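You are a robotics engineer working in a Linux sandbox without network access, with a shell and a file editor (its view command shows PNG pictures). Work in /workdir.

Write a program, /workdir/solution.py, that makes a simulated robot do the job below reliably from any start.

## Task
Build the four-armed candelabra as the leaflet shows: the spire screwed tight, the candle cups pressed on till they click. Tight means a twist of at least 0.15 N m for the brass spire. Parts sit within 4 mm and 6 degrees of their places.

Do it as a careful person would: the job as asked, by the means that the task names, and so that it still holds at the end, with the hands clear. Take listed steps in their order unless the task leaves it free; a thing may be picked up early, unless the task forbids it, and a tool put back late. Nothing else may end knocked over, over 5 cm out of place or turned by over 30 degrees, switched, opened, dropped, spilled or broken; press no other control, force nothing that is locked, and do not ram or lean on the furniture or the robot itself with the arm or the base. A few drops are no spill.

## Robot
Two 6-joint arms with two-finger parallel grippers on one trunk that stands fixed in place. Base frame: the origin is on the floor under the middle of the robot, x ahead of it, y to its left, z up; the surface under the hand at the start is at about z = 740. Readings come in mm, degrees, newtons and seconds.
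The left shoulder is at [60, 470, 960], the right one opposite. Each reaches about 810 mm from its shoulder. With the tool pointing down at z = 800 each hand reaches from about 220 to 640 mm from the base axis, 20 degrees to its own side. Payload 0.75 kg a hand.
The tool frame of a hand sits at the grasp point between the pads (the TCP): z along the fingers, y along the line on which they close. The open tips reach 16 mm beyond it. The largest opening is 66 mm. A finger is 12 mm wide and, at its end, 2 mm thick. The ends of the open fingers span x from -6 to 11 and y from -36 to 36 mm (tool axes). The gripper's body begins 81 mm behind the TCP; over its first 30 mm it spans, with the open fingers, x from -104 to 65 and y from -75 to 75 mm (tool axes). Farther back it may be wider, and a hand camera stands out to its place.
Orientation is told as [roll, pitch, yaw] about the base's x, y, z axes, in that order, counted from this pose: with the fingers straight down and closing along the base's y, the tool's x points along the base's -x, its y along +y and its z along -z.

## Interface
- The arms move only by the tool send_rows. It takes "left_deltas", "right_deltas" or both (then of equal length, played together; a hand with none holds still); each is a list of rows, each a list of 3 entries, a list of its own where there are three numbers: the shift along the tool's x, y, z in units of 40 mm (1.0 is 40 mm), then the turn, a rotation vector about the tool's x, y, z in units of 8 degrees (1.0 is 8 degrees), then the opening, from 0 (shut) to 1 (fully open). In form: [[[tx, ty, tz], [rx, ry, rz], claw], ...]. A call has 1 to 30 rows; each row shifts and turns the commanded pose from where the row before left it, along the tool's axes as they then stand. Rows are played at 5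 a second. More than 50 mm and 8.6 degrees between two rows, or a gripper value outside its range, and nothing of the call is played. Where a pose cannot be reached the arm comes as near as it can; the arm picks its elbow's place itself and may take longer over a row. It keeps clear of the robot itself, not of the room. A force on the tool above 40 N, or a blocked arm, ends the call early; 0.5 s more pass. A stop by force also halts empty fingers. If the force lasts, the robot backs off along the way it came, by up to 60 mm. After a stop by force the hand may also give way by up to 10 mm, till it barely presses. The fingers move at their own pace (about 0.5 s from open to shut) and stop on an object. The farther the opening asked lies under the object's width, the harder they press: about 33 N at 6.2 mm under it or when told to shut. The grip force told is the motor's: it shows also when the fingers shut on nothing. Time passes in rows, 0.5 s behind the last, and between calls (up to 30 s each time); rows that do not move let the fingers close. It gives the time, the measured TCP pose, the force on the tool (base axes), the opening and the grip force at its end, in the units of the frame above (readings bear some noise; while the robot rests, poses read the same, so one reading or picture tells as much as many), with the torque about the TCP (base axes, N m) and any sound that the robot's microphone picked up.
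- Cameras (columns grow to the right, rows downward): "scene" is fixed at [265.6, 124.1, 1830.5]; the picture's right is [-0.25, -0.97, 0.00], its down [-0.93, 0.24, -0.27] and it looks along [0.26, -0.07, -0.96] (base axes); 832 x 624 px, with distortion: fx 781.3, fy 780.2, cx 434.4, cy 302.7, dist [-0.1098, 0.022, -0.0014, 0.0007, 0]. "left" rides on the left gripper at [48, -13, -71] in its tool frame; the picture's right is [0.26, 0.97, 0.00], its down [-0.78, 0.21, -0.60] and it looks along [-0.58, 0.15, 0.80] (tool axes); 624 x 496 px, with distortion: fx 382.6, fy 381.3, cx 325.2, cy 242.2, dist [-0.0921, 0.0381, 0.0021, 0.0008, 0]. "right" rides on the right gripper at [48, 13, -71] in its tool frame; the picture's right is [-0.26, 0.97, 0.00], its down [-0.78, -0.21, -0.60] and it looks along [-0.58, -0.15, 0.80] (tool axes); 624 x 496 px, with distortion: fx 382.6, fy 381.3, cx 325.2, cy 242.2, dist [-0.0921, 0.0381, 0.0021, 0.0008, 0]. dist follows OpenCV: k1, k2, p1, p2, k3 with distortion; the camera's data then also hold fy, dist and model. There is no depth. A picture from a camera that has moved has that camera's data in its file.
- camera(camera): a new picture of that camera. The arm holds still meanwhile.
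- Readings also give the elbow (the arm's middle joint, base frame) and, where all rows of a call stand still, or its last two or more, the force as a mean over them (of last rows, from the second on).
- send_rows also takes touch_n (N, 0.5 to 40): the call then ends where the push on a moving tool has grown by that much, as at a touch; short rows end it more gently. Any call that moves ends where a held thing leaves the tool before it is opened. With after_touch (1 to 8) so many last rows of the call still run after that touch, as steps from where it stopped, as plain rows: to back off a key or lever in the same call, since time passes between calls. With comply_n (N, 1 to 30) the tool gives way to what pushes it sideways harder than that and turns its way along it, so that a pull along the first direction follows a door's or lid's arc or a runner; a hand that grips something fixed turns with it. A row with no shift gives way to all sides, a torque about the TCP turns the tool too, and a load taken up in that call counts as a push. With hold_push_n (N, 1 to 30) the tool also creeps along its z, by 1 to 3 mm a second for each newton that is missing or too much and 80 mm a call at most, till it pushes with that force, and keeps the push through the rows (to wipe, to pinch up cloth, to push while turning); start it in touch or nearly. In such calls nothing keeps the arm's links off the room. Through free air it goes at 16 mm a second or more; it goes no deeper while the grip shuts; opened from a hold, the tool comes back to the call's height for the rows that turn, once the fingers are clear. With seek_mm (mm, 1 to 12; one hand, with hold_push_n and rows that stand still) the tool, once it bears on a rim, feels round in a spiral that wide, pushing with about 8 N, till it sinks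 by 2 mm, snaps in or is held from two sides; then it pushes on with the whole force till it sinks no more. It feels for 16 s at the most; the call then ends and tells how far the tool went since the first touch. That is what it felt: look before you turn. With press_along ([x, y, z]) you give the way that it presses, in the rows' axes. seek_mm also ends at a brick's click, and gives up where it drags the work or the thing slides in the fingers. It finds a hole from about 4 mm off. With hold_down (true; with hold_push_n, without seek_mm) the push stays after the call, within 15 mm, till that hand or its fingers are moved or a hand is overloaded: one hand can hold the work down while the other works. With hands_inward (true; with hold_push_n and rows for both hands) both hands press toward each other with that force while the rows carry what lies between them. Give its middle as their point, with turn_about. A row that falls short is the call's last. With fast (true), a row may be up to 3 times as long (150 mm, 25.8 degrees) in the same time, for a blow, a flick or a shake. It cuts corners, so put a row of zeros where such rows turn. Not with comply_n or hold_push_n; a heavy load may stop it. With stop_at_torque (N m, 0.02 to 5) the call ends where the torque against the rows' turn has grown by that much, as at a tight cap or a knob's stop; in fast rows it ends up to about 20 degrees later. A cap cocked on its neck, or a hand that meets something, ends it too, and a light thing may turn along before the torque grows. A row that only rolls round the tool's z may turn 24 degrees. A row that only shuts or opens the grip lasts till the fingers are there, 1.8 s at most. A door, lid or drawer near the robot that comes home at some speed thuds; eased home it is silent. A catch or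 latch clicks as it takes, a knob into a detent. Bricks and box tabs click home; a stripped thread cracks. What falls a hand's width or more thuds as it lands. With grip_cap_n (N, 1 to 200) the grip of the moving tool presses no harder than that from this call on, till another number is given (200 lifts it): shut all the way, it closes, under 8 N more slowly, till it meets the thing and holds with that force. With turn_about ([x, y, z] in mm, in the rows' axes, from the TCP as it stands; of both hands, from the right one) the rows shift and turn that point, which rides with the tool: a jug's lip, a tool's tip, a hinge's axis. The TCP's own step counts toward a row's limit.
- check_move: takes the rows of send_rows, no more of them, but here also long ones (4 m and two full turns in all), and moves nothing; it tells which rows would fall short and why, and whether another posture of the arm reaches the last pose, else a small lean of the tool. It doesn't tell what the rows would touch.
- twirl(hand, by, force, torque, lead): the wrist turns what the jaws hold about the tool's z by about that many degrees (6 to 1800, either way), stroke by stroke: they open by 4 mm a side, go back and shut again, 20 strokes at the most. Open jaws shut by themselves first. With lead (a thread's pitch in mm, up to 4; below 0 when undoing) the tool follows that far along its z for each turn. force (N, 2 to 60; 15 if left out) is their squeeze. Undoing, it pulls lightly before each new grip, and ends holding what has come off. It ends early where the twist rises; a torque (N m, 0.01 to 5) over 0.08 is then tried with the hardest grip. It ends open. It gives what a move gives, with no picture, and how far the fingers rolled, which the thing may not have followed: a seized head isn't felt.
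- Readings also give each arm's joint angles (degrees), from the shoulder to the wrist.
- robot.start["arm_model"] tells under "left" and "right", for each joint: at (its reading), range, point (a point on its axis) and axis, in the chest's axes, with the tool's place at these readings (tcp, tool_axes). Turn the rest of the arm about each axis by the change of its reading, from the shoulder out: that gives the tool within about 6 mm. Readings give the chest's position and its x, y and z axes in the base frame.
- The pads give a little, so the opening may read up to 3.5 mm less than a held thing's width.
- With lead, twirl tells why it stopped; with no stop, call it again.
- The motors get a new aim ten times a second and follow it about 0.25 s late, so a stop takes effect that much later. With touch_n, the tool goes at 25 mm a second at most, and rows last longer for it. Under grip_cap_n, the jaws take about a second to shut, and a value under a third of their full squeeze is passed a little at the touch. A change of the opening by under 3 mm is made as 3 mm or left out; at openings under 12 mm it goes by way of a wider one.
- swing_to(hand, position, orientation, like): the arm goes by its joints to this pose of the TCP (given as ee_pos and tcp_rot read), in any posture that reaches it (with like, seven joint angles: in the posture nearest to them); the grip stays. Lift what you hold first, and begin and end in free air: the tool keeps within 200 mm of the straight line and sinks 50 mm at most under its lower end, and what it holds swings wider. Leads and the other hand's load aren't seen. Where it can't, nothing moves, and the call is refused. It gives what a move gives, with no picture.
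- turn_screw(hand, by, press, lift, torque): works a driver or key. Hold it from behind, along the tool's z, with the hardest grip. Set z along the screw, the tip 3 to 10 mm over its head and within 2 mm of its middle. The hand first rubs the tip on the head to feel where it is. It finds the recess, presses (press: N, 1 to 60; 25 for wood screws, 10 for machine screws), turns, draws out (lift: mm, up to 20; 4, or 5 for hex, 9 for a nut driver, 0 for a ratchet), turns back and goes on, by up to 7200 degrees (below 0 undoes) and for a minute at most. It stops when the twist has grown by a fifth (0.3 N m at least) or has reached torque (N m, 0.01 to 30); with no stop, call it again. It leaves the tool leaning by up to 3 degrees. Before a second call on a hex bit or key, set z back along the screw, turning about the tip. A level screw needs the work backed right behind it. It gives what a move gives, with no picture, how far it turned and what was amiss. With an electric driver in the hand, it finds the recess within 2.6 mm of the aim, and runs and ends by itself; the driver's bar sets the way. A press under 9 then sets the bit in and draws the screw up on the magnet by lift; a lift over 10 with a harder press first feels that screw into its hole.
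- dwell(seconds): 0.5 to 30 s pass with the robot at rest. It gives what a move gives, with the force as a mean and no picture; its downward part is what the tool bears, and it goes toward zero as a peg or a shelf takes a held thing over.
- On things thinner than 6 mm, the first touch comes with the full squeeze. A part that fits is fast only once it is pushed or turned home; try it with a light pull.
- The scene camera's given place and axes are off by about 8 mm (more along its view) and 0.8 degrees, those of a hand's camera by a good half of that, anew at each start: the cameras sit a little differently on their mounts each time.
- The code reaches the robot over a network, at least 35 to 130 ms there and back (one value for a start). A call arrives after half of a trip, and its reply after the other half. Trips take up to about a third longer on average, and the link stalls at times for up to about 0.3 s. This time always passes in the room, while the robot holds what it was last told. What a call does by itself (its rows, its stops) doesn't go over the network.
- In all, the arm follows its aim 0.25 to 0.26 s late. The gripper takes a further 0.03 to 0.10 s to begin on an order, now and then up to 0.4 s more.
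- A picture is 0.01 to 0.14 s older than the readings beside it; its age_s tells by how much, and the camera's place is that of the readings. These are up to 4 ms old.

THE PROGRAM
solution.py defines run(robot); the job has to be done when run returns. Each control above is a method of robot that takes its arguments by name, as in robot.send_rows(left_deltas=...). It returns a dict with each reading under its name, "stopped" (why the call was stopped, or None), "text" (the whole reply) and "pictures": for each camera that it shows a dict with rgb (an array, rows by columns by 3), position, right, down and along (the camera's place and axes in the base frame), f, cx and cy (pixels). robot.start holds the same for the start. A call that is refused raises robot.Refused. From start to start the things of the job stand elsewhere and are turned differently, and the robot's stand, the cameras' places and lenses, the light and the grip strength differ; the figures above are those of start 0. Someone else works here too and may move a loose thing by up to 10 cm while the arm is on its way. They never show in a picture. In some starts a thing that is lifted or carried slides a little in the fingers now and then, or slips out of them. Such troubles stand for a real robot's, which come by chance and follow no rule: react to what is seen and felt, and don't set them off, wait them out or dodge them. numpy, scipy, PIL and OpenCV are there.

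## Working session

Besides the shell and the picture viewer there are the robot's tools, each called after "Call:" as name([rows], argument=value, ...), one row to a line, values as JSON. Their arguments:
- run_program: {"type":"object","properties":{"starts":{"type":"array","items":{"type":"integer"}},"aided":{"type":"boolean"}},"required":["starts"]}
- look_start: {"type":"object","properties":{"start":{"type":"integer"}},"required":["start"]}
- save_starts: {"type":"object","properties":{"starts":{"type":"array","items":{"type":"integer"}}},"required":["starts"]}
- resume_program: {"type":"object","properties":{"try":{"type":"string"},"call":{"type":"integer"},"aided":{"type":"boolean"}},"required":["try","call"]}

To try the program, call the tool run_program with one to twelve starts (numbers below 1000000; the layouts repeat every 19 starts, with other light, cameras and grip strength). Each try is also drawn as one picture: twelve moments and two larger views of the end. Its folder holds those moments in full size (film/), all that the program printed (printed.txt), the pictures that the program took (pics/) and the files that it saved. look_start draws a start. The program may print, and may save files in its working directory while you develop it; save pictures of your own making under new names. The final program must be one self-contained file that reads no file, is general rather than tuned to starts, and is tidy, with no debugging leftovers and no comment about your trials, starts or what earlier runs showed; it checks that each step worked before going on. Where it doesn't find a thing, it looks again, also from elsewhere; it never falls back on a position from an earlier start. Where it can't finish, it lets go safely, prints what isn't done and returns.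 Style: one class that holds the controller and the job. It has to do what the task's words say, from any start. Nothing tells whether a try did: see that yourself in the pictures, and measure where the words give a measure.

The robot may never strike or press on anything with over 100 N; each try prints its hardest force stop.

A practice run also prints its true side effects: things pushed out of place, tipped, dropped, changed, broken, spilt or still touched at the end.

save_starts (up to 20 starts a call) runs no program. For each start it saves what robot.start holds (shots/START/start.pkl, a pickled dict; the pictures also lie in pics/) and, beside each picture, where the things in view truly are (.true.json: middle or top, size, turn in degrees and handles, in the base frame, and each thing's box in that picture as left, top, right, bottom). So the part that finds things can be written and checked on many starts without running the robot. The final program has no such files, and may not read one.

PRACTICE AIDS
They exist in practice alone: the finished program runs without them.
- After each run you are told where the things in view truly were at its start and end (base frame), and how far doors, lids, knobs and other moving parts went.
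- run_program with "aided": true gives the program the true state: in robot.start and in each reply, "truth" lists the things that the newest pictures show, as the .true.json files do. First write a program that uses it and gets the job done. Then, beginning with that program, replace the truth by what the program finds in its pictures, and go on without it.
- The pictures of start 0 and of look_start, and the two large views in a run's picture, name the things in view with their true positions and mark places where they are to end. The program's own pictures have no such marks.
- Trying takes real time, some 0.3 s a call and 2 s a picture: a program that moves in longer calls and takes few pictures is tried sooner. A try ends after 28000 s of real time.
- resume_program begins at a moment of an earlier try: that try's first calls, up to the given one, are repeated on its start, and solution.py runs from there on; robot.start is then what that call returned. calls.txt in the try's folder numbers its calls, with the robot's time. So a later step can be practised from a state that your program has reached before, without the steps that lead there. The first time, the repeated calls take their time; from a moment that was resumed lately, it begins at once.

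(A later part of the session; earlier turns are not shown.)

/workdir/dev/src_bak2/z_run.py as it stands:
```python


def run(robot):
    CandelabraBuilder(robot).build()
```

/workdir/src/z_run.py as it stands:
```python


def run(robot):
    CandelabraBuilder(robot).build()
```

Call:
run_program(starts=[84,93,86,89,85,88,91,92,76,79])

```text
start 84: the program ran to its end; ended at 1398 s after 803 calls; force stops 0; side effects: none; picture: runs/038_start84/film.png
truly, at the start (base frame, mm): candelabra foot middle [408.0, -19.0, 845.0], turned -49.0 degrees; baluster stem middle [658.0, 351.0, 773.0], turned -27.0 degrees; four-way hub middle [562.0, 349.0, 772.0], turned 97.0 degrees; copper knop middle [641.0, 31.0, 769.0], turned -146.0 degrees; scroll arm middle [471.0, 404.0, 748.0], turned -50.0 degrees; drip pan middle [448.0, -192.0, 765.0], turned -89.0 degrees; scroll arm middle [473.0, 273.0, 794.0], turned -179.0 degrees; drip pan middle [449.0, -282.0, 765.0], turned -89.0 degrees; scroll arm middle [355.0, 276.0, 748.0], turned 52.0 degrees; drip pan middle [533.0, -191.0, 765.0], turned -89.0 degrees; scroll arm middle [439.0, 235.0, 760.0], turned -58.0 degrees; drip pan middle [534.0, -281.0, 765.0], turned -89.0 degrees; brass spire middle [575.0, 27.0, 762.0], turned 20.0 degrees; candle cup middle [590.0, -206.0, 764.0], turned -80.0 degrees; candle cup middle [559.0, -112.0, 765.0], turned -84.0 degrees; candle cup middle [447.0, -384.0, 753.0], turned -65.0 degrees
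truly, at the end (base frame, mm): candelabra foot middle [323.0, 8.0, 833.0], turned -89.0 degrees; baluster stem middle [323.0, 8.0, 807.0], turned -78.0 degrees; four-way hub middle [324.0, 8.0, 860.0], turned -89.0 degrees; copper knop middle [324.0, 7.0, 897.0], turned 139.0 degrees; scroll arm middle [257.0, 7.0, 875.0], turned -179.0 degrees; drip pan middle [222.0, 8.0, 893.0], turned -117.0 degrees; scroll arm middle [325.0, -58.0, 875.0], turned -89.0 degrees; drip pan middle [326.0, -93.0, 893.0], turned -152.0 degrees; scroll arm middle [323.0, 74.0, 875.0], turned 91.0 degrees; drip pan middle [322.0, 109.0, 893.0], turned 22.0 degrees; scroll arm middle [390.0, 9.0, 875.0], turned 1.0 degrees; drip pan middle [425.0, 8.0, 893.0], turned 23.0 degrees; brass spire middle [323.0, 8.0, 943.0], turned 23.0 degrees; candle cup middle [221.0, 7.0, 917.0], turned -54.0 degrees; candle cup middle [426.0, 9.0, 917.0], turned -55.0 degrees; candle cup middle [325.0, -94.0, 917.0], turned -107.0 degrees
The candelabra is built.

start 93: the program ran to its end; ended at 1885 s after 1085 calls; force stops 0; side effects: none; picture: runs/038_start93/film.png
truly, at the start (base frame, mm): candelabra foot middle [382.0, -43.0, 842.0], turned -139.0 degrees; baluster stem middle [488.0, 105.0, 785.0], turned 108.0 degrees; four-way hub middle [629.0, 318.0, 772.0], turned 92.0 degrees; copper knop middle [604.0, 25.0, 769.0], turned 129.0 degrees; scroll arm middle [479.0, 336.0, 757.0], turned -122.0 degrees; drip pan middle [441.0, -205.0, 765.0], turned -91.0 degrees; scroll arm middle [562.0, 295.0, 760.0], turned 98.0 degrees; drip pan middle [440.0, -295.0, 765.0], turned -91.0 degrees; scroll arm middle [431.0, 213.0, 759.0], turned 31.0 degrees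; drip pan middle [526.0, -206.0, 765.0], turned -91.0 degrees; scroll arm middle [478.0, 160.0, 794.0], turned 179.0 degrees; drip pan middle [525.0, -295.0, 765.0], turned -91.0 degrees; brass spire middle [577.0, 181.0, 762.0], turned 60.0 degrees; candle cup middle [595.0, -85.0, 765.0], turned -72.0 degrees; candle cup middle [549.0, -1.0, 765.0], turned 95.0 degrees; candle cup middle [658.0, -303.0, 757.0], turned -9.0 degrees
truly, at the end (base frame, mm): candelabra foot middle [324.0, 15.0, 833.0], turned -175.0 degrees; baluster stem middle [324.0, 15.0, 807.0], turned 145.0 degrees; four-way hub middle [324.0, 15.0, 860.0], turned 2.0 degrees; copper knop middle [324.0, 15.0, 897.0], turned -89.0 degrees; scroll arm middle [257.0, 12.0, 875.0], turned -178.0 degrees; drip pan middle [222.0, 11.0, 893.0], turned -141.0 degrees; scroll arm middle [390.0, 17.0, 875.0], turned 2.0 degrees; drip pan middle [327.0, -86.0, 893.0], turned -120.0 degrees; scroll arm middle [321.0, 81.0, 875.0], turned 92.0 degrees; drip pan middle [319.0, 116.0, 893.0], turned -136.0 degrees; scroll arm middle [326.0, -51.0, 875.0], turned -88.0 degrees; drip pan middle [425.0, 19.0, 893.0], turned 30.0 degrees; brass spire middle [324.0, 15.0, 943.0], turned 44.0 degrees; candle cup middle [327.0, -88.0, 917.0], turned -37.0 degrees; candle cup middle [319.0, 116.0, 918.0], turned -104.0 degrees; candle cup middle [426.0, 18.0, 917.0], turned -67.0 degrees
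The candelabra is built.

start 86: the program ran to its end; ended at 1895 s after 1077 calls; force stops 0; side effects: none; picture: runs/038_start86/film.png
truly, at the start (base frame, mm): candelabra foot middle [388.0, -98.0, 842.0], turned -122.0 degrees; baluster stem middle [328.0, 184.0, 758.0], turned 110.0 degrees; four-way hub middle [606.0, 131.0, 772.0], turned -45.0 degrees; copper knop middle [531.0, 18.0, 769.0], turned -97.0 degrees; scroll arm middle [437.0, 300.0, 748.0], turned -106.0 degrees; drip pan middle [451.0, -294.0, 765.0], turned -90.0 degrees; scroll arm middle [483.0, 171.0, 794.0], turned 180.0 degrees; drip pan middle [451.0, -384.0, 765.0], turned -90.0 degrees; scroll arm middle [583.0, 277.0, 754.0], turned -51.0 degrees; drip pan middle [536.0, -294.0, 765.0], turned -90.0 degrees; scroll arm middle [442.0, 108.0, 760.0], turned -97.0 degrees; drip pan middle [536.0, -384.0, 765.0], turned -90.0 degrees; brass spire middle [599.0, -173.0, 763.0], turned 176.0 degrees; candle cup middle [620.0, 29.0, 764.0], turned 85.0 degrees; candle cup middle [534.0, -67.0, 765.0], turned -120.0 degrees; candle cup middle [393.0, -238.0, 757.0], turned -131.0 degrees
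truly, at the end (base frame, mm): candelabra foot middle [324.0, 7.0, 833.0], turned -92.0 degrees; baluster stem middle [324.0, 6.0, 807.0], turned 98.0 degrees; four-way hub middle [324.0, 6.0, 860.0], turned -92.0 degrees; copper knop middle [324.0, 6.0, 897.0], turned -148.0 degrees; scroll arm middle [327.0, 73.0, 875.0], turned 88.0 degrees; drip pan middle [223.0, 11.0, 893.0], turned -79.0 degrees; scroll arm middle [390.0, 4.0, 875.0], turned -2.0 degrees; drip pan middle [320.0, -95.0, 893.0], turned -92.0 degrees; scroll arm middle [258.0, 9.0, 875.0], turned 178.0 degrees; drip pan middle [329.0, 109.0, 893.0], turned -143.0 degrees; scroll arm middle [321.0, -60.0, 875.0], turned -92.0 degrees; drip pan middle [426.0, 3.0, 893.0], turned -161.0 degrees; brass spire middle [324.0, 7.0, 943.0], turned 35.0 degrees; candle cup middle [222.0, 11.0, 917.0], turned -10.0 degrees; candle cup middle [319.0, -96.0, 917.0], turned -78.0 degrees; candle cup middle [328.0, 108.0, 917.0], turned -56.0 degrees
The candelabra is built.

start 89: the program ran to its end; ended at 2439 s after 1466 calls; force stops 0; side effects: none; picture: runs/038_start89/film.png
truly, at the start (base frame, mm): candelabra foot middle [426.0, -46.0, 845.0], turned -112.0 degrees; baluster stem middle [565.0, 339.0, 785.0], turned 152.0 degrees; four-way hub middle [608.0, 228.0, 772.0], turned -47.0 degrees; copper knop middle [598.0, 129.0, 769.0], turned 48.0 degrees; scroll arm middle [462.0, 280.0, 760.0], turned 123.0 degrees; drip pan middle [440.0, -192.0, 765.0], turned -92.0 degrees; scroll arm middle [505.0, 87.0, 760.0], turned 153.0 degrees; drip pan middle [438.0, -282.0, 765.0], turned -92.0 degrees; scroll arm middle [485.0, 222.0, 794.0], turned 178.0 degrees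; drip pan middle [525.0, -195.0, 765.0], turned -92.0 degrees; scroll arm middle [366.0, 202.0, 748.0], turned 74.0 degrees; drip pan middle [523.0, -285.0, 765.0], turned -92.0 degrees; brass spire middle [543.0, -126.0, 762.0], turned -69.0 degrees; candle cup middle [594.0, 27.0, 765.0], turned -89.0 degrees; candle cup middle [657.0, 25.0, 759.0], turned 55.0 degrees; candle cup middle [439.0, -384.0, 753.0], turned -121.0 degrees
truly, at the end (base frame, mm): candelabra foot middle [320.0, 17.0, 833.0], turned -102.0 degrees; baluster stem middle [320.0, 17.0, 807.0], turned -41.0 degrees; four-way hub middle [320.0, 17.0, 860.0], turned -101.0 degrees; copper knop middle [321.0, 17.0, 897.0], turned -37.0 degrees; scroll arm middle [333.0, 82.0, 875.0], turned 79.0 degrees; drip pan middle [221.0, 36.0, 893.0], turned -91.0 degrees; scroll arm middle [385.0, 5.0, 875.0], turned -11.0 degrees; drip pan middle [302.0, -84.0, 893.0], turned -144.0 degrees; scroll arm middle [308.0, -48.0, 875.0], turned -101.0 degrees; drip pan middle [339.0, 117.0, 893.0], turned -153.0 degrees; scroll arm middle [255.0, 29.0, 875.0], turned 169.0 degrees; drip pan middle [421.0, -2.0, 893.0], turned 8.0 degrees; brass spire middle [320.0, 17.0, 943.0], turned -110.0 degrees; candle cup middle [339.0, 118.0, 917.0], turned 41.0 degrees; candle cup middle [301.0, -83.0, 917.0], turned -15.0 degrees; candle cup middle [220.0, 36.0, 917.0], turned -44.0 degrees
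The candelabra is built.

start 85: the program ran to its end; ended at 1576 s after 910 calls; force stops 0; side effects: none; picture: runs/038_start85/film.png
truly, at the start (base frame, mm): candelabra foot middle [455.0, -37.0, 845.0], turned -7.0 degrees; baluster stem middle [593.0, 330.0, 785.0], turned -124.0 degrees; four-way hub middle [606.0, 231.0, 772.0], turned -45.0 degrees; copper knop middle [618.0, 107.0, 769.0], turned -44.0 degrees; scroll arm middle [452.0, 343.0, 757.0], turned -70.0 degrees; drip pan middle [451.0, -194.0, 765.0], turned -90.0 degrees; scroll arm middle [388.0, 248.0, 778.0], turned -8.0 degrees; drip pan middle [451.0, -284.0, 765.0], turned -90.0 degrees; scroll arm middle [446.0, 106.0, 760.0], turned 162.0 degrees; drip pan middle [536.0, -194.0, 765.0], turned -90.0 degrees; scroll arm middle [483.0, 171.0, 794.0], turned 180.0 degrees; drip pan middle [536.0, -284.0, 765.0], turned -90.0 degrees; brass spire middle [591.0, 61.0, 762.0], turned -135.0 degrees; candle cup middle [627.0, -184.0, 765.0], turned -3.0 degrees; candle cup middle [598.0, -74.0, 765.0], turned 59.0 degrees; candle cup middle [646.0, -390.0, 753.0], turned -165.0 degrees
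truly, at the end (base frame, mm): candelabra foot middle [325.0, 14.0, 833.0], turned 1.0 degrees; baluster stem middle [325.0, 14.0, 807.0], turned -173.0 degrees; four-way hub middle [325.0, 14.0, 860.0], turned -89.0 degrees; copper knop middle [325.0, 14.0, 897.0], turned -118.0 degrees; scroll arm middle [324.0, 80.0, 875.0], turned 91.0 degrees; drip pan middle [224.0, 12.0, 893.0], turned -126.0 degrees; scroll arm middle [259.0, 13.0, 875.0], turned -179.0 degrees; drip pan middle [326.0, -87.0, 893.0], turned -99.0 degrees; scroll arm middle [391.0, 16.0, 875.0], turned 1.0 degrees; drip pan middle [323.0, 116.0, 893.0], turned -142.0 degrees; scroll arm middle [326.0, -52.0, 875.0], turned -89.0 degrees; drip pan middle [427.0, 16.0, 893.0], turned 26.0 degrees; brass spire middle [325.0, 14.0, 943.0], turned 137.0 degrees; candle cup middle [323.0, 116.0, 917.0], turned -79.0 degrees; candle cup middle [327.0, -88.0, 917.0], turned 40.0 degrees; candle cup middle [428.0, 18.0, 917.0], turned -46.0 degrees
The candelabra is built.

start 88: the program ran to its end; ended at 2619 s after 1429 calls; force stops 0; side effects: none; picture: runs/038_start88/film.png
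truly, at the start (base frame, mm): candelabra foot middle [436.0, 34.0, 845.0], turned 74.0 degrees; baluster stem middle [423.0, 419.0, 759.0], turned -6.0 degrees; four-way hub middle [606.0, 231.0, 772.0], turned -45.0 degrees; copper knop middle [635.0, 29.0, 769.0], turned -122.0 degrees; scroll arm middle [414.0, 307.0, 757.0], turned -25.0 degrees; drip pan middle [451.0, -194.0, 765.0], turned -90.0 degrees; scroll arm middle [578.0, 342.0, 755.0], turned 76.0 degrees; drip pan middle [451.0, -284.0, 765.0], turned -90.0 degrees; scroll arm middle [483.0, 221.0, 794.0], turned 180.0 degrees; drip pan middle [536.0, -194.0, 765.0], turned -90.0 degrees; scroll arm middle [483.0, 171.0, 794.0], turned 180.0 degrees; drip pan middle [536.0, -284.0, 765.0], turned -90.0 degrees; brass spire middle [580.0, 92.0, 762.0], turned -132.0 degrees; candle cup middle [562.0, 34.0, 765.0], turned -104.0 degrees; candle cup middle [541.0, -126.0, 765.0], turned 82.0 degrees; candle cup middle [611.0, -312.0, 765.0], turned -73.0 degrees
truly, at the end (base frame, mm): candelabra foot middle [322.0, -9.0, 833.0], turned 82.0 degrees; baluster stem middle [323.0, -10.0, 807.0], turned 131.0 degrees; four-way hub middle [322.0, -10.0, 860.0], turned -98.0 degrees; copper knop middle [323.0, -10.0, 897.0], turned -143.0 degrees; scroll arm middle [257.0, 0.0, 875.0], turned 172.0 degrees; drip pan middle [423.0, -23.0, 893.0], turned 5.0 degrees; scroll arm middle [332.0, 56.0, 875.0], turned 82.0 degrees; drip pan middle [222.0, 4.0, 893.0], turned -155.0 degrees; scroll arm middle [314.0, -75.0, 875.0], turned -98.0 degrees; drip pan middle [309.0, -110.0, 893.0], turned -64.0 degrees; scroll arm middle [388.0, -19.0, 875.0], turned -8.0 degrees; drip pan middle [337.0, 91.0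, 893.0], turned -147.0 degrees; brass spire middle [322.0, -9.0, 943.0], turned -102.0 degrees; candle cup middle [308.0, -110.0, 917.0], turned 36.0 degrees; candle cup middle [424.0, -24.0, 917.0], turned -113.0 degrees; candle cup middle [336.0, 91.0, 918.0], turned -180.0 degrees
The candelabra is built.

start 91: the program ran to its end; ended at 1736 s after 986 calls; force stops 0; side effects: none; picture: runs/038_start91/film.png
truly, at the start (base frame, mm): candelabra foot middle [379.0, 24.0, 841.0], turned 78.0 degrees; baluster stem middle [663.0, 374.0, 773.0], turned -46.0 degrees; four-way hub middle [606.0, 231.0, 772.0], turned -45.0 degrees; copper knop middle [628.0, 15.0, 769.0], turned -11.0 degrees; scroll arm middle [507.0, 340.0, 760.0], turned 9.0 degrees; drip pan middle [451.0, -194.0, 765.0], turned -90.0 degrees; scroll arm middle [426.0, 285.0, 756.0], turned -156.0 degrees; drip pan middle [451.0, -284.0, 765.0], turned -90.0 degrees; scroll arm middle [484.0, 221.0, 794.0], turned 180.0 degrees; drip pan middle [536.0, -194.0, 765.0], turned -90.0 degrees; scroll arm middle [404.0, 307.0, 757.0], turned 180.0 degrees; drip pan middle [536.0, -284.0, 765.0], turned -90.0 degrees; brass spire middle [582.0, -47.0, 763.0], turned 127.0 degrees; candle cup middle [671.0, -256.0, 753.0], turned -118.0 degrees; candle cup middle [633.0, 112.0, 765.0], turned 64.0 degrees; candle cup middle [665.0, -369.0, 753.0], turned 73.0 degrees
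truly, at the end (base frame, mm): candelabra foot middle [327.0, -2.0, 833.0], turned 85.0 degrees; baluster stem middle [327.0, -3.0, 807.0], turned -104.0 degrees; four-way hub middle [327.0, -2.0, 860.0], turned -94.0 degrees; copper knop middle [327.0, -2.0, 897.0], turned -115.0 degrees; scroll arm middle [393.0, -7.0, 875.0], turned -4.0 degrees; drip pan middle [226.0, 6.0, 893.0], turned -104.0 degrees; scroll arm middle [332.0, 64.0, 875.0], turned 86.0 degrees; drip pan middle [321.0, -103.0, 893.0], turned -145.0 degrees; scroll arm middle [322.0, -68.0, 875.0], turned -94.0 degrees; drip pan middle [335.0, 100.0, 893.0], turned -134.0 degrees; scroll arm middle [261.0, 3.0, 875.0], turned 176.0 degrees; drip pan middle [429.0, -9.0, 893.0], turned -164.0 degrees; brass spire middle [327.0, -2.0, 943.0], turned -112.0 degrees; candle cup middle [225.0, 5.0, 917.0], turned 21.0 degrees; candle cup middle [335.0, 99.0, 917.0], turned 52.0 degrees; candle cup middle [429.0, -9.0, 917.0], turned -86.0 degrees
The candelabra is built.

start 92: the program ran to its end; ended at 1915 s after 1060 calls; force stops 0; side effects: none; picture: runs/038_start92/film.png
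truly, at the start (base frame, mm): candelabra foot middle [448.0, -72.0, 845.0], turned 118.0 degrees; baluster stem middle [621.0, 238.0, 785.0], turned -91.0 degrees; four-way hub middle [614.0, 153.0, 772.0], turned -46.0 degrees; copper knop middle [601.0, -98.0, 769.0], turned 86.0 degrees; scroll arm middle [503.0, 309.0, 754.0], turned -37.0 degrees; drip pan middle [449.0, -268.0, 765.0], turned -91.0 degrees; scroll arm middle [468.0, 259.0, 758.0], turned -112.0 degrees; drip pan middle [446.0, -358.0, 765.0], turned -91.0 degrees; scroll arm middle [441.0, 93.0, 761.0], turned 167.0 degrees; drip pan middle [533.0, -270.0, 765.0], turned -91.0 degrees; scroll arm middle [460.0, 58.0, 760.0], turned 3.0 degrees; drip pan middle [531.0, -360.0, 765.0], turned -91.0 degrees; brass spire middle [640.0, -212.0, 763.0], turned -7.0 degrees; candle cup middle [622.0, -154.0, 765.0], turned 85.0 degrees; candle cup middle [613.0, -282.0, 771.0], turned -91.0 degrees; candle cup middle [430.0, -412.0, 765.0], turned 139.0 degrees
truly, at the end (base frame, mm): candelabra foot middle [325.0, 12.0, 833.0], turned 86.0 degrees; baluster stem middle [324.0, 11.0, 807.0], turned -141.0 degrees; four-way hub middle [325.0, 12.0, 860.0], turned -96.0 degrees; copper knop middle [325.0, 12.0, 897.0], turned -157.0 degrees; scroll arm middle [332.0, 77.0, 875.0], turned 84.0 degrees; drip pan middle [224.0, 23.0, 893.0], turned -138.0 degrees; scroll arm middle [318.0, -54.0, 875.0], turned -96.0 degrees; drip pan middle [315.0, -89.0, 893.0], turned -74.0 degrees; scroll arm middle [259.0, 19.0, 875.0], turned 174.0 degrees; drip pan middle [336.0, 113.0, 893.0], turned 23.0 degrees; scroll arm middle [390.0, 5.0, 875.0], turned -6.0 degrees; drip pan middle [426.0, 1.0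, 893.0], turned -134.0 degrees; brass spire middle [325.0, 12.0, 943.0], turned -134.0 degrees; candle cup middle [335.0, 112.0, 918.0], turned -113.0 degrees; candle cup middle [426.0, 1.0, 917.0], turned -67.0 degrees; candle cup middle [223.0, 22.0, 917.0], turned -41.0 degrees
The candelabra is built.

start 76: the program ran to its end; ended at 1648 s after 934 calls; force stops 0; side effects: none; picture: runs/038_start76/film.png
truly, at the start (base frame, mm): candelabra foot middle [481.0, 10.0, 845.0], turned -88.0 degrees; baluster stem middle [566.0, 341.0, 785.0], turned -148.0 degrees; four-way hub middle [595.0, 248.0, 772.0], turned -43.0 degrees; copper knop middle [617.0, -91.0, 769.0], turned 166.0 degrees; scroll arm middle [409.0, 400.0, 754.0], turned -75.0 degrees; drip pan middle [451.0, -181.0, 765.0], turned -88.0 degrees; scroll arm middle [427.0, 113.0, 756.0], turned 178.0 degrees; drip pan middle [453.0, -271.0, 765.0], turned -88.0 degrees; scroll arm middle [431.0, 351.0, 761.0], turned 100.0 degrees; drip pan middle [536.0, -179.0, 765.0], turned -88.0 degrees; scroll arm middle [394.0, 266.0, 756.0], turned -106.0 degrees; drip pan middle [538.0, -269.0, 765.0], turned -88.0 degrees; brass spire middle [563.0, 116.0, 762.0], turned 52.0 degrees; candle cup middle [541.0, -111.0, 765.0], turned -99.0 degrees; candle cup middle [616.0, -187.0, 771.0], turned -88.0 degrees; candle cup middle [474.0, -96.0, 765.0], turned -173.0 degrees
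truly, at the end (base frame, mm): candelabra foot middle [317.0, 12.0, 833.0], turned -90.0 degrees; baluster stem middle [318.0, 12.0, 807.0], turned -175.0 degrees; four-way hub middle [317.0, 12.0, 860.0], turned -88.0 degrees; copper knop middle [317.0, 12.0, 897.0], turned -116.0 degrees; scroll arm middle [314.0, 78.0, 875.0], turned 92.0 degrees; drip pan middle [216.0, 9.0, 893.0], turned 116.0 degrees; scroll arm middle [320.0, -54.0, 875.0], turned -88.0 degrees; drip pan middle [322.0, -89.0, 893.0], turned -156.0 degrees; scroll arm middle [251.0, 10.0, 875.0], turned -178.0 degrees; drip pan middle [313.0, 114.0, 893.0], turned -128.0 degrees; scroll arm middle [383.0, 15.0, 875.0], turned 2.0 degrees; drip pan middle [419.0, 17.0, 893.0], turned -155.0 degrees; brass spire middle [317.0, 12.0, 943.0], turned 92.0 degrees; candle cup middle [215.0, 9.0, 917.0], turned -62.0 degrees; candle cup middle [313.0, 113.0, 917.0], turned -7.0 degrees; candle cup middle [322.0, -90.0, 917.0], turned -103.0 degrees
The candelabra is built.

start 79: the program ran to its end; ended at 1880 s after 1030 calls; force stops 0; side effects: none; picture: runs/038_start79/film.png
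truly, at the start (base frame, mm): candelabra foot middle [481.0, -72.0, 845.0], turned 119.0 degrees; baluster stem middle [484.0, 359.0, 773.0], turned 86.0 degrees; four-way hub middle [623.0, 227.0, 772.0], turned 99.0 degrees; copper knop middle [549.0, 144.0, 769.0], turned -1.0 degrees; scroll arm middle [466.0, 308.0, 794.0], turned -178.0 degrees; drip pan middle [450.0, -208.0, 765.0], turned -88.0 degrees; scroll arm middle [588.0, 330.0, 760.0], turned 19.0 degrees; drip pan middle [453.0, -298.0, 765.0], turned -88.0 degrees; scroll arm middle [389.0, 224.0, 757.0], turned 98.0 degrees; drip pan middle [535.0, -205.0, 765.0], turned -88.0 degrees; scroll arm middle [390.0, 71.0, 755.0], turned -5.0 degrees; drip pan middle [537.0, -295.0, 765.0], turned -88.0 degrees; brass spire middle [536.0, 60.0, 762.0], turned 100.0 degrees; candle cup middle [676.0, -138.0, 752.0], turned 5.0 degrees; candle cup middle [640.0, -56.0, 765.0], turned 175.0 degrees; candle cup middle [626.0, -313.0, 765.0], turned 11.0 degrees
truly, at the end (base frame, mm): candelabra foot middle [315.0, 5.0, 833.0], turned 87.0 degrees; baluster stem middle [316.0, 5.0, 807.0], turned 52.0 degrees; four-way hub middle [315.0, 5.0, 860.0], turned 85.0 degrees; copper knop middle [315.0, 5.0, 897.0], turned -59.0 degrees; scroll arm middle [249.0, 10.0, 875.0], turned 175.0 degrees; drip pan middle [214.0, 12.0, 893.0], turned -83.0 degrees; scroll arm middle [381.0, 0.0, 875.0], turned -5.0 degrees; drip pan middle [307.0, -96.0, 893.0], turned -154.0 degrees; scroll arm middle [321.0, 71.0, 875.0], turned 85.0 degrees; drip pan middle [324.0, 107.0, 893.0], turned 16.0 degrees; scroll arm middle [310.0, -61.0, 875.0], turned -95.0 degrees; drip pan middle [417.0, -4.0, 893.0], turned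 17.0 degrees; brass spire middle [315.0, 5.0, 943.0], turned 54.0 degrees; candle cup middle [307.0, -97.0, 917.0], turned -178.0 degrees; candle cup middle [417.0, -3.0, 917.0], turned -112.0 degrees; candle cup middle [324.0, 106.0, 917.0], turned -99.0 degrees
The candelabra is built.
```

```bash
cd /workdir; ls; cd dev; python pk.py 038 2>&1 | tail -40; grep -H "TROUBLE\|RETAKE\|SHOVE" ../runs/038_*/log.txt | cut -c1-220
```

```text
__pycache__
dev
pics
runs
shots
solution.py
src
start0
surv
view
stem 10 first 9 later 1 fail 0 sights 3.6 minsup [0.2, 0.22, 0.23, 0.25, 0.25, 0.26, 0.27, 0.29, 0.3, 0.31]
     84:80(1)
hub 10 first 9 later 1 fail 0 sights 4.2 minsup [0.09, 0.12, 0.16, 0.17, 0.19, 0.19, 0.24, 0.24, 0.24, 0.26]
     88:123(5)
knop 10 first 10 later 0 fail 0 sights 3.2 minsup [0.22, 0.23, 0.24, 0.26, 0.28, 0.28, 0.28, 0.3, 0.3, 0.32]
    
spire 10 first 5 later 5 fail 0 sights 3.9 minsup [0.25, 0.25, 0.28, 0.28, 0.29, 0.3, 0.31, 0.32, 0.33, 0.34]
     85:229(1) 86:250(1) 88:341(1) 89:240(1) 91:234(1)
arm 51 first 33 later 8 fail 10 sights 6.2 minsup [0.13, 0.15, 0.15, 0.15, 0.16, 0.17, 0.17, 0.17, 0.18, 0.18, 0.19, 0.19, 0.19, 0.19]
     76:443(1) 79:448(1) 79:586(1) 84:409(1) 86:531(1) 88:876(1!) 88:898(1!) 88:917(1!) 89:418(1!) 89:442(1!) 89:506(8!) 89:630(5!) 89:896(5!) 89:952(6!) 89:1037(2!) 91:637(2) 92:479(4) 93:611(1)
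pan 40 first 38 later 2 fail 0 sights 3.4 minsup [0.25, 0.26, 0.26, 0.27, 0.28, 0.28, 0.28, 0.29, 0.29, 0.29, 0.29, 0.3, 0.3, 0.3]
     76:762(2) 91:801(1)
cup 40 first 38 later 2 fail 0 sights 3.4 minsup [0.23, 0.25, 0.29, 0.3, 0.31, 0.33, 0.33, 0.34, 0.34, 0.34, 0.34, 0.34, 0.35, 0.35]
     89:1428(1) 92:1029(1)
arm_rack 19 first 13 later 5 fail 1 sights 6.6 minsup [0.19, 0.24, 0.24, 0.25, 0.25, 0.25, 0.25, 0.26, 0.26, 0.28, 0.3, 0.31, 0.32, 0.33]
     86:482(1) 86:602(8!) 86:680(1) 88:675(1) 88:994(2) 91:494(1)
../runs/038_start76/log.txt:[595] TROUBLE the arm has shifted in the fingers | advance deliver install put_on cross_sight cross_sight sight sight check_slip
../runs/038_start79/log.txt:[912] SHOVE cup [ 670. -123.  749.] right [   3.6 -154.    -0.2] 40
../runs/038_start84/log.txt:[505] TROUBLE the arm has shifted in the fingers | advance deliver install put_on cross_sight cross_sight sight sight check_slip
../runs/038_start85/log.txt:[752] TROUBLE the cup has shifted in the fingers | advance deliver install put_on enter enter sight sight check_slip
../runs/038_start86/log.txt:[674] TROUBLE the arm does not go on | advance deliver set_down set_down put_on
../runs/038_start88/log.txt:[211] TROUBLE the knop has slipped out | advance deliver install put_on travel go moved
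../runs/038_start88/log.txt:[516] RETAKE spire left 1 [ 0. -0. 10.]
../runs/038_start88/log.txt:[528] TROUBLE the foot is not where it was | advance secure rework release screw screw follow_work follow_work
../runs/038_start88/log.txt:[567] RETAKE spire right 0 [-0.  0. 10.]
../runs/038_start88/log.txt:[662] SHOVE cup [639.   1. 760.] left [-0.3 80.   0.3] 53
../runs/038_start88/log.txt:[893] TROUBLE the arm has shifted in the fingers | advance deliver install put_on enter enter sight sight check_slip
../runs/038_start88/log.txt:[912] TROUBLE the arm has shifted in the fingers | advance deliver install put_on enter enter sight sight check_slip
../runs/038_start88/log.txt:[931] TROUBLE the arm has shifted in the fingers | advance deliver install put_on enter enter sight sight check_slip
../runs/038_start88/log.txt:[1083] TROUBLE the pan cannot be taken as it lies | advance fetch take take
../runs/038_start88/log.txt:[1247] TROUBLE the cup has shifted in the fingers | advance deliver install put_on enter enter sight sight check_slip
../runs/038_start89/log.txt:[437] TROUBLE the arm has shifted in the fingers | advance deliver install put_on enter enter sight sight check_slip
../runs/038_start89/log.txt:[460] TROUBLE the arm has shifted in the fingers | advance deliver install put_on enter enter sight sight check_slip
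../runs/038_start89/log.txt:[587] TROUBLE the arm does not go on | advance deliver install put_on
../runs/038_start89/log.txt:[682] TROUBLE the arm has shifted in the fingers | advance deliver install put_on cross_sight cross_sight sight sight check_slip
../runs/038_start89/log.txt:[938] TROUBLE the arm has shifted in the fingers | advance deliver install put_on cross_sight cross_sight sight sight check_slip
../runs/038_start89/log.txt:[947] TROUBLE the arm has shifted in the fingers | advance deliver install put_on cross_sight cross_sight sight sight check_slip
../runs/038_start89/log.txt:[1023] TROUBLE the arm has shifted in the fingers | advance deliver install put_on enter enter sight sight check_slip
../runs/038_start89/log.txt:[1032] TROUBLE the arm has shifted in the fingers | advance deliver install put_on cross_sight cross_sight sight sight check_slip
../runs/038_start89/log.txt:[1062] TROUBLE the arm has shifted in the fingers | advance deliver install put_on enter enter sight sight check_slip
../runs/038_start89/log.txt:[1100] TROUBLE the left arm has no free way | advance secure rework travel
../runs/038_start89/log.txt:[1108] RETAKE arm left 82 [ 8. -0. 20.]
../runs/038_start91/log.txt:[487] TROUBLE the arm has shifted in the fingers | advance deliver install put_on cross_sight cross_sight sight sight check_slip
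../runs/038_start91/log.txt:[631] TROUBLE the arm has shifted in the fingers | advance deliver install put_on cross_sight cross_sight sight sight check_slip
../runs/038_start92/log.txt:[851] TROUBLE the pan has slipped out | advance fetch lift moved
../runs/038_start93/log.txt:[651] RETAKE arm left 72 [70. -9. 13.]
../runs/038_start93/log.txt:[922] RETAKE cup left 73 [ 4.  2. 26.]
../runs/038_start93/log.txt:[1011] RETAKE cup right 25 [-1.  0. 41.]
```

```bash
cd /workdir; wc -l src/*; cat dev/mk.sh; cat dev/full.py; cat dev/harness.py
```

```text
   159 src/a_kin.py
   110 src/b_cam.py
    96 src/c_shape.py
    39 src/c_sparts.py
   218 src/d_fit.py
   235 src/e_find.py
   199 src/f_room.py
   252 src/m_ctl.py
   316 src/n_plan.py
   743 src/o_job.py
     4 src/z_run.py
  2371 total
#!/bin/bash
cd /workdir; cat src/[a-y]_*.py > dev/core.py
if [ -n "$1" ]; then (echo 'import os; os.environ["OPENBLAS_NUM_THREADS"]="1"'; cat dev/core.py dev/harness.py "$@") > solution.py; else cat dev/core.py src/z_run.py > solution.py; fi
python3 -m py_compile solution.py
def run(robot): drive(robot,stop=lambda b:b.troubles>=14 or b.reply['time_s']>3800)


import pickle, time, os, traceback, glob
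np.set_printoptions(precision=1, suppress=True, linewidth=200)
cv2.setNumThreads(1)
LOG=open('log.txt','a',buffering=1)
def log(*a): print(*a,file=LOG)
FITS=[]
_fit=fit
def fit(beliefs,*a,**k):
    before=[b.pose for b in beliefs]; r=_fit(beliefs,*a,**k); FITS.append((beliefs,before)); del FITS[:-12]; return r
def _overlay(v,items,centre,radius,size=330):
    c,d=project(v,centre[None]); r=min(radius*v.lens[0,0]/max(d[0],30),330); s=size/2/r; M=np.array([[s,0,size/2-s*c[0,0]],[0,s,size/2-s*c[0,1]]])
    im=cv2.warpAffine(np.ascontiguousarray(v.rgb[...,::-1]),M,(size,size),flags=cv2.INTER_CUBIC)
    for (sh,T),col in zip(items,((0,0,255),(255,255,0),(0,255,0))):
        P,A,O=outline(sh,carry(invert(T),v.pose[None,:3,3])[0],int(150*max(1,sh.reach/radius)**1.5)); P=carry(T,P)
        if len(P):
            for p in project(v,P[in_sight(v,P)])[0]@M[:,:2].T+M[:,2]: cv2.circle(im,(int(p[0]*16),int(p[1]*16)),14,col,-1,cv2.LINE_AA,4)
    return im
def sd(a,b): d=step_between(a,b); return f'{d[:3]}{np.degrees(d[3:])}'
def tilt(T): return round(float(np.degrees(np.arccos(-T[2,2]))))
class Dev(CandelabraBuilder):
    def __init__(self, robot):
        for h in HANDS: robot.start['pictures'].setdefault(h,dict(along=[0,0,1.],right=[1.,0,0],position=[0,0,0]))
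        self.all_views=[]; self.calls=[]; self.t0=time.time(); self.ncall=0; self.nfig=0; super().__init__(robot); os.makedirs('fig',exist_ok=True)
    def say(self,*a): log(f'[{self.ncall}]',*a)
    def fig(self,label,views,items,centre,radius):
        if not views: return
        im=np.hstack([_overlay(v,items,centre,radius) for v in views[-3:]]); self.nfig+=1
        cv2.putText(im,f'{self.ncall} {label}',(4,16),0,.55,(255,255,255),2); cv2.imwrite(f'fig/{self.ncall:04d}_{self.nfig:03d}_{label}.jpg',im)
    def call(self, control, **a):
        self.ncall+=1; r=super().call(control, **a)
        self.calls.append((self.ncall,control,{k:v for k,v in a.items() if 'deltas' not in k},{k:v for k,v in r.items() if k not in('pictures','truth')},{h:(x.q,x.command) for h,x in self.arms.items()}))
        if r['stopped']: self.say('   STOP',control,r['stopped'])
        for k in r:
            if 'sound' in k or 'hear' in k: self.say('   SOUND',r[k])
        return r
    def snap(self, camera):
        self.ncall+=1; v=super().snap(camera); v.ncall=self.ncall; w=copy(v); w.rgb=w.blocks=None; w.maps=[]; self.all_views.append(w); return v
    def calibrate(self,views):
        r=super().calibrate(views); self.say('calib',r.sightings,'jitter',np.sqrt((r.jitter[:,:3]**2).mean()).round(2)); return r
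    def refit(self,part,views):
        before=part.pose; merits=[]; global judge; j=judge
        def spy(*a,**k): r=j(*a,**k); merits.append(round(float(r.merit),2)); return r
        judge=spy
        try: return super().refit(part,views)
        finally:
            judge=j; sh=SHAPES[part.kind]; self.say('  refit',part.kind,merits,sd(before@shift(*sh.middle),part.pose@shift(*sh.middle)),f'low {over_floor(self.tray,carry(part.pose,sh.cloud[:,:3])).min():.1f}')
            self.keep(part.kind,part.pose,views,'refit'); self.fig('refit_'+part.kind,views,[(sh,part.pose)],carry(part.pose,sh.middle[None])[0],sh.reach*1.3)
    def take(self,part,move,plan):
        self.say('take',part.kind,part.pose[:3,3].round(),move.hand,'tilt',tilt(part.pose@move.grasp),'at',move.grasp[:3,3].round(),f'w {move.width:.1f} score {move.score:.1f}','seat' if getattr(move,'goal',0) is not None else 'rest',f't={time.time()-self.t0:.0f}')
        h=super().take(part,move,plan); self.say(f'  gripped {self.gap(h):.1f}'); return h
    def regard(self,h,views):
        a=self.arms[h]; g=a.grip; global fit; f=fit; sup=[]
        def spy(*x,**k): r=f(*x,**k); sup.append(r); return r
        fit=spy
        try: r=super().regard(h,views)
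        finally: fit=f
        b=[s for s in sup if s.pose is a.held.pose][0]; P=shift(PAD_MIDDLE,0,8)
        self.say(f'  held {a.held.kind} gap {self.gap(h):.1f} moved {r:.1f} sup {sup[0].support:.2f}/{sup[0].count} max {max(s.support for s in sup):.2f}','' if b is sup[0] else f'SWITCH {b.support:.2f}/{b.count}',sd(P,a.grip@invert(g)@P))
        if len(views)==1 or r>4: self.fig('held_'+a.held.kind,b.views,[(b.shape,b.pose)],carry(b.pose,b.shape.middle[None])[0],b.shape.reach*1.3)
        return r
    def push(self,h,tool,F):
        r=super().push(h,tool,F); self.say(f'   push {norm(F):.0f}',(self.tool(h)-tool)[:3,3],self.reply.get(h+'_mean force'),self.gap(h)); return r
    def anchor(self,h):
        q,n=self.arms[h].q,self.ncall; super().anchor(h)
        if n!=self.ncall:
            d=step_between(forward(h,q),forward(h,self.arms[h].q))
            if norm(d[:3])>4: self.say('   anchor',h,d[:3],np.degrees(self.arms[h].q-q))
    def shove(self,part,h,tool,slide):
        self.say('SHOVE',part.kind,part.pose[:3,3].round(),h,slide,tilt(tool)); return super().shove(part,h,tool,slide)
    def enter(self,h,goal,slide,hosts):
        g,ok=super().enter(h,goal,slide,hosts); self.say('  ENTERED' if ok else '  NOT ENTERED'); return g,ok
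    def cross_sight(self,h,seat,slide,hosts,eyes):
        r=super().cross_sight(h,seat,slide,hosts,eyes); c=(hosts[0].pose@seat)[:3,3]; a,b=unit(np.array(eyes[-2:])-c)
        self.say('  CROSS',(invert(seat)@r)[:3,3],f'angle {np.degrees(np.arccos(np.clip(a@b,-1,1))):.0f} dist',norm(np.array(eyes[-2:])-c)); return r
    def withdraw(self,h,goal,height):
        self.say('  WITHDRAW',height); return super().withdraw(h,goal,height)
    def is_on(self,h,goal,slide):
        r=super().is_on(h,goal,slide); self.say('  HOME' if r else '  NOT HOME',self.height_over(h,goal)); return r
    def close_on(self,part,move):
        if part is self.pending: self.say('RETAKE',part.kind,move.hand,tilt(part.pose@move.grasp),move.grasp[:3,3].round())
        return super().close_on(part,move)
    def take_stock(self):
        self.say('STOCK',self.doubt); return super().take_stock()
    def search_seats(self,views):
        p=self.pending; super().search_seats(views)
        if self.pending is not p: self.say('FOUND ON SEAT',self.pending.kind,sd(self.built[0].pose@self.pending.seat,self.pending.pose))
    def search(self,views,*a):
        before=[(p,p.sure) for p in self.parts]; t=time.process_time(); r=super().search(views,*a)
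        new=[p for p in self.parts if p.sure and not any(p is q and s for q,s in before)]
        self.say('search',len(views),a[:1],f'{time.process_time()-t:.0f}s',*[f'{p.kind}{p.pose[:3,3].round().astype(int)}' for p in new],'missing',{k:c for k,c in self.missing().items() if c})
        if len(new)<6:
            for p in new: sh=SHAPES[p.kind]; self.fig('found_'+p.kind,best_views(views,sh,p.pose,3),[(sh,p.pose)],carry(p.pose,sh.middle[None])[0],sh.reach*1.6)
        return r
    def attempt(self,step,*a):
        try: step(*a)
        except (Trouble,ValueError,self.robot.Refused) as t:
            self.troubles+=1; self.say('TROUBLE',t,'|',' '.join(f.name for f in traceback.extract_tb(t.__traceback__)[1:]))
            if not isinstance(t,Trouble): log(traceback.format_exc())
        if self.site is not None: self.save()
        if self.stop_when(self): raise SystemExit
    troubles=0
    stop_when=staticmethod(lambda b:False)
    def stand_foot(self):
        try: super().stand_foot()
        finally:
            f=[p for p in self.parts if p.kind=='foot'][0]; self.say('foot',sd(nearest_like('foot',self.site,f.pose),f.pose),len(self.built),*[f'sup {x[0][0].support:.2f} {sd(np.eye(4),x[0][0].motion)}' for x in FITS[-1:]])
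    def let_go(self,h):
        self.say(f'  let go gap {self.gap(h):.1f}'); super().let_go(h)
    def follow_work(self,views,parts,others=()):
        try: return super().follow_work(views,parts,others)
        finally:
            a,c=FITS[-2][0][0],FITS[-1][0][0]; b=self.work=c if c.support>1.1*a.support else a
            self.say(f'  work sup {a.support:.2f} {c.support:.2f} n {b.count}','PUSHED'*(b is c),sd(np.eye(4),b.motion),'slack',*[(a.pose-v.pose)[:3,3] for a,v in zip(b.views[1:],views[1:])])
    def sight(self,hand,goal,slide,hosts):
        g=super().sight(hand,goal,slide,hosts); s,h=FITS[-1][0]; a=self.arms[hand]
        self.say(f'  sight seat {s.support:.2f}/{s.count}',sd(np.eye(4),s.motion),f'held {h.support:.2f}/{h.count}',sd(np.eye(4),h.motion),'at',self.height_over(hand,g)-[0,0,slide])
        self.keep(a.held.kind,h.pose,s.views,'sight'); self.fig('sight_'+a.held.kind,s.views,[(s.shape,s.pose),(h.shape,h.pose)],s.pivot[:3,3]+[0,0,6],40); return g
    def slide_on(self,hand,goal,slide):
        self.trace=(hand,goal); self.steps=[self.height_over(hand,goal)]
        try: return super().slide_on(hand,goal,slide)
        finally: self.trace=None; self.say('  slide',slide,*self.steps)
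    trace=None
    def glide(self,hand,*a,**k):
        r=super().glide(hand,*a,**k)
        if self.trace and self.arms[hand].held: self.steps.append(self.height_over(*self.trace))
        return r
    def measure_seat(self,part,views):
        r=super().measure_seat(part,views); w=self.work; s=max([f[0][0] for f in FITS[-3:]],key=lambda b:b.support); self.say('  SEATED',part.kind,f'{r:.1f} sup {s.support:.2f}/{s.count} fill {filled(s.shape,s.pose,s.views,cover_of(self.built[:-1]),PAINT[part.kind]):.2f}',sd(nearest_like(part.kind,self.built[0].pose@part.seat,part.pose),part.pose))
        self.keep(part.kind,s.pose,s.views,'seated'); self.fig('seated_'+part.kind,s.views,[(w.shape,w.pose),(s.shape,s.pose)],carry(s.pose,s.shape.middle[None])[0],max(45,s.shape.reach*1.3)); return r
    def set_down(self,hand,pose):
        self.say('  set down',pose[:3,3].round(),'tool',tilt(pose@invert(self.arms[hand].grip)),'lean',180-tilt(pose)); return super().set_down(hand,pose)
    KEEP=('arms','scene_errors','casts','sample_views','tray','leaflet','rack','site','parts','built','ncall','doubt','pending','patience','faults')
    def save(self):
        small={}
        for c,v in self.sample_views.items(): w=small[c]=copy(v); w.maps=[]; w.blocks=None; w.rgb=np.broadcast_to(np.uint8(0),v.rgb.shape).copy()[:,:,:0]
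        pickle.dump({k:getattr(self,k) for k in self.KEEP}|dict(sample_views=small),open(f'state_{self.ncall}.pkl','wb'))
    def restore(self,run,call):
        self.__dict__.update(pickle.load(open(glob.glob(f'/workdir/runs/{run}*/state_{call}.pkl')[0],'rb'))); self.furniture=furniture(self.tray,self.leaflet)
        for a in self.arms.values(): a.load=getattr(a,'load',0.0)
        for p in self.parts: p.pose=facing(p.pose[:3,2],p.pose[:3,0],p.pose[:3,3])
        self.call('dwell',seconds=.5)
    def twist(self,h):
        r=super().twist(h); self.twists.append(round(float(r),2)); return r
    def screw(self,h,goal):
        self.twists=[]
        try: return super().screw(h,goal)
        finally: self.say('  twists',*self.twists)
    def note(self,*a): self.say('   ',*[np.round(x,2) if isinstance(x,(list,float)) else [l for l in x.split('\n') if not l.startswith(('left_','right_','chest','time','right joints','left joints'))] if isinstance(x,str) else x for x in a])
    sets=None
    def keep(self,kind,pose,views,tag):
        if self.sets is not None:
            vs=[copy(v) for v in views]
            for v in vs: v.maps=[]
            self.sets.append((kind,pose,vs,tag,self.ncall,[(p.kind,p.pose) for p in self.standing()]))
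    def truth(self,name):
        t=self.robot.camera(camera='scene').get('truth') or []; self.ncall+=1
        return [(np.round(x['centre'],1).tolist(),x.get('yaw'),x.get('tilt')) for x in t if name in x['name']]
    def dump(self, name='log.pkl'):
        if self.sets: pickle.dump(self.sets,open('sets.pkl','wb'))
        pickle.dump(dict(views=self.all_views,calls=self.calls,arms=self.arms,scene=self.scene_errors,casts=self.casts),open(name,'wb'))

def drive(robot,prepare=None,stop=None,sets=False):
    b=Dev(robot)
    if sets: b.sets=[]
    if stop: b.stop_when=stop
    try:
        if prepare: prepare(b)
        b.build()
    except SystemExit: pass
    except Exception: log(traceback.format_exc())
    finally: b.say(f'END built {len(b.built)} faults {b.faults} t={time.time()-b.t0:.0f} cpu={time.process_time():.0f}'); b.dump()
```

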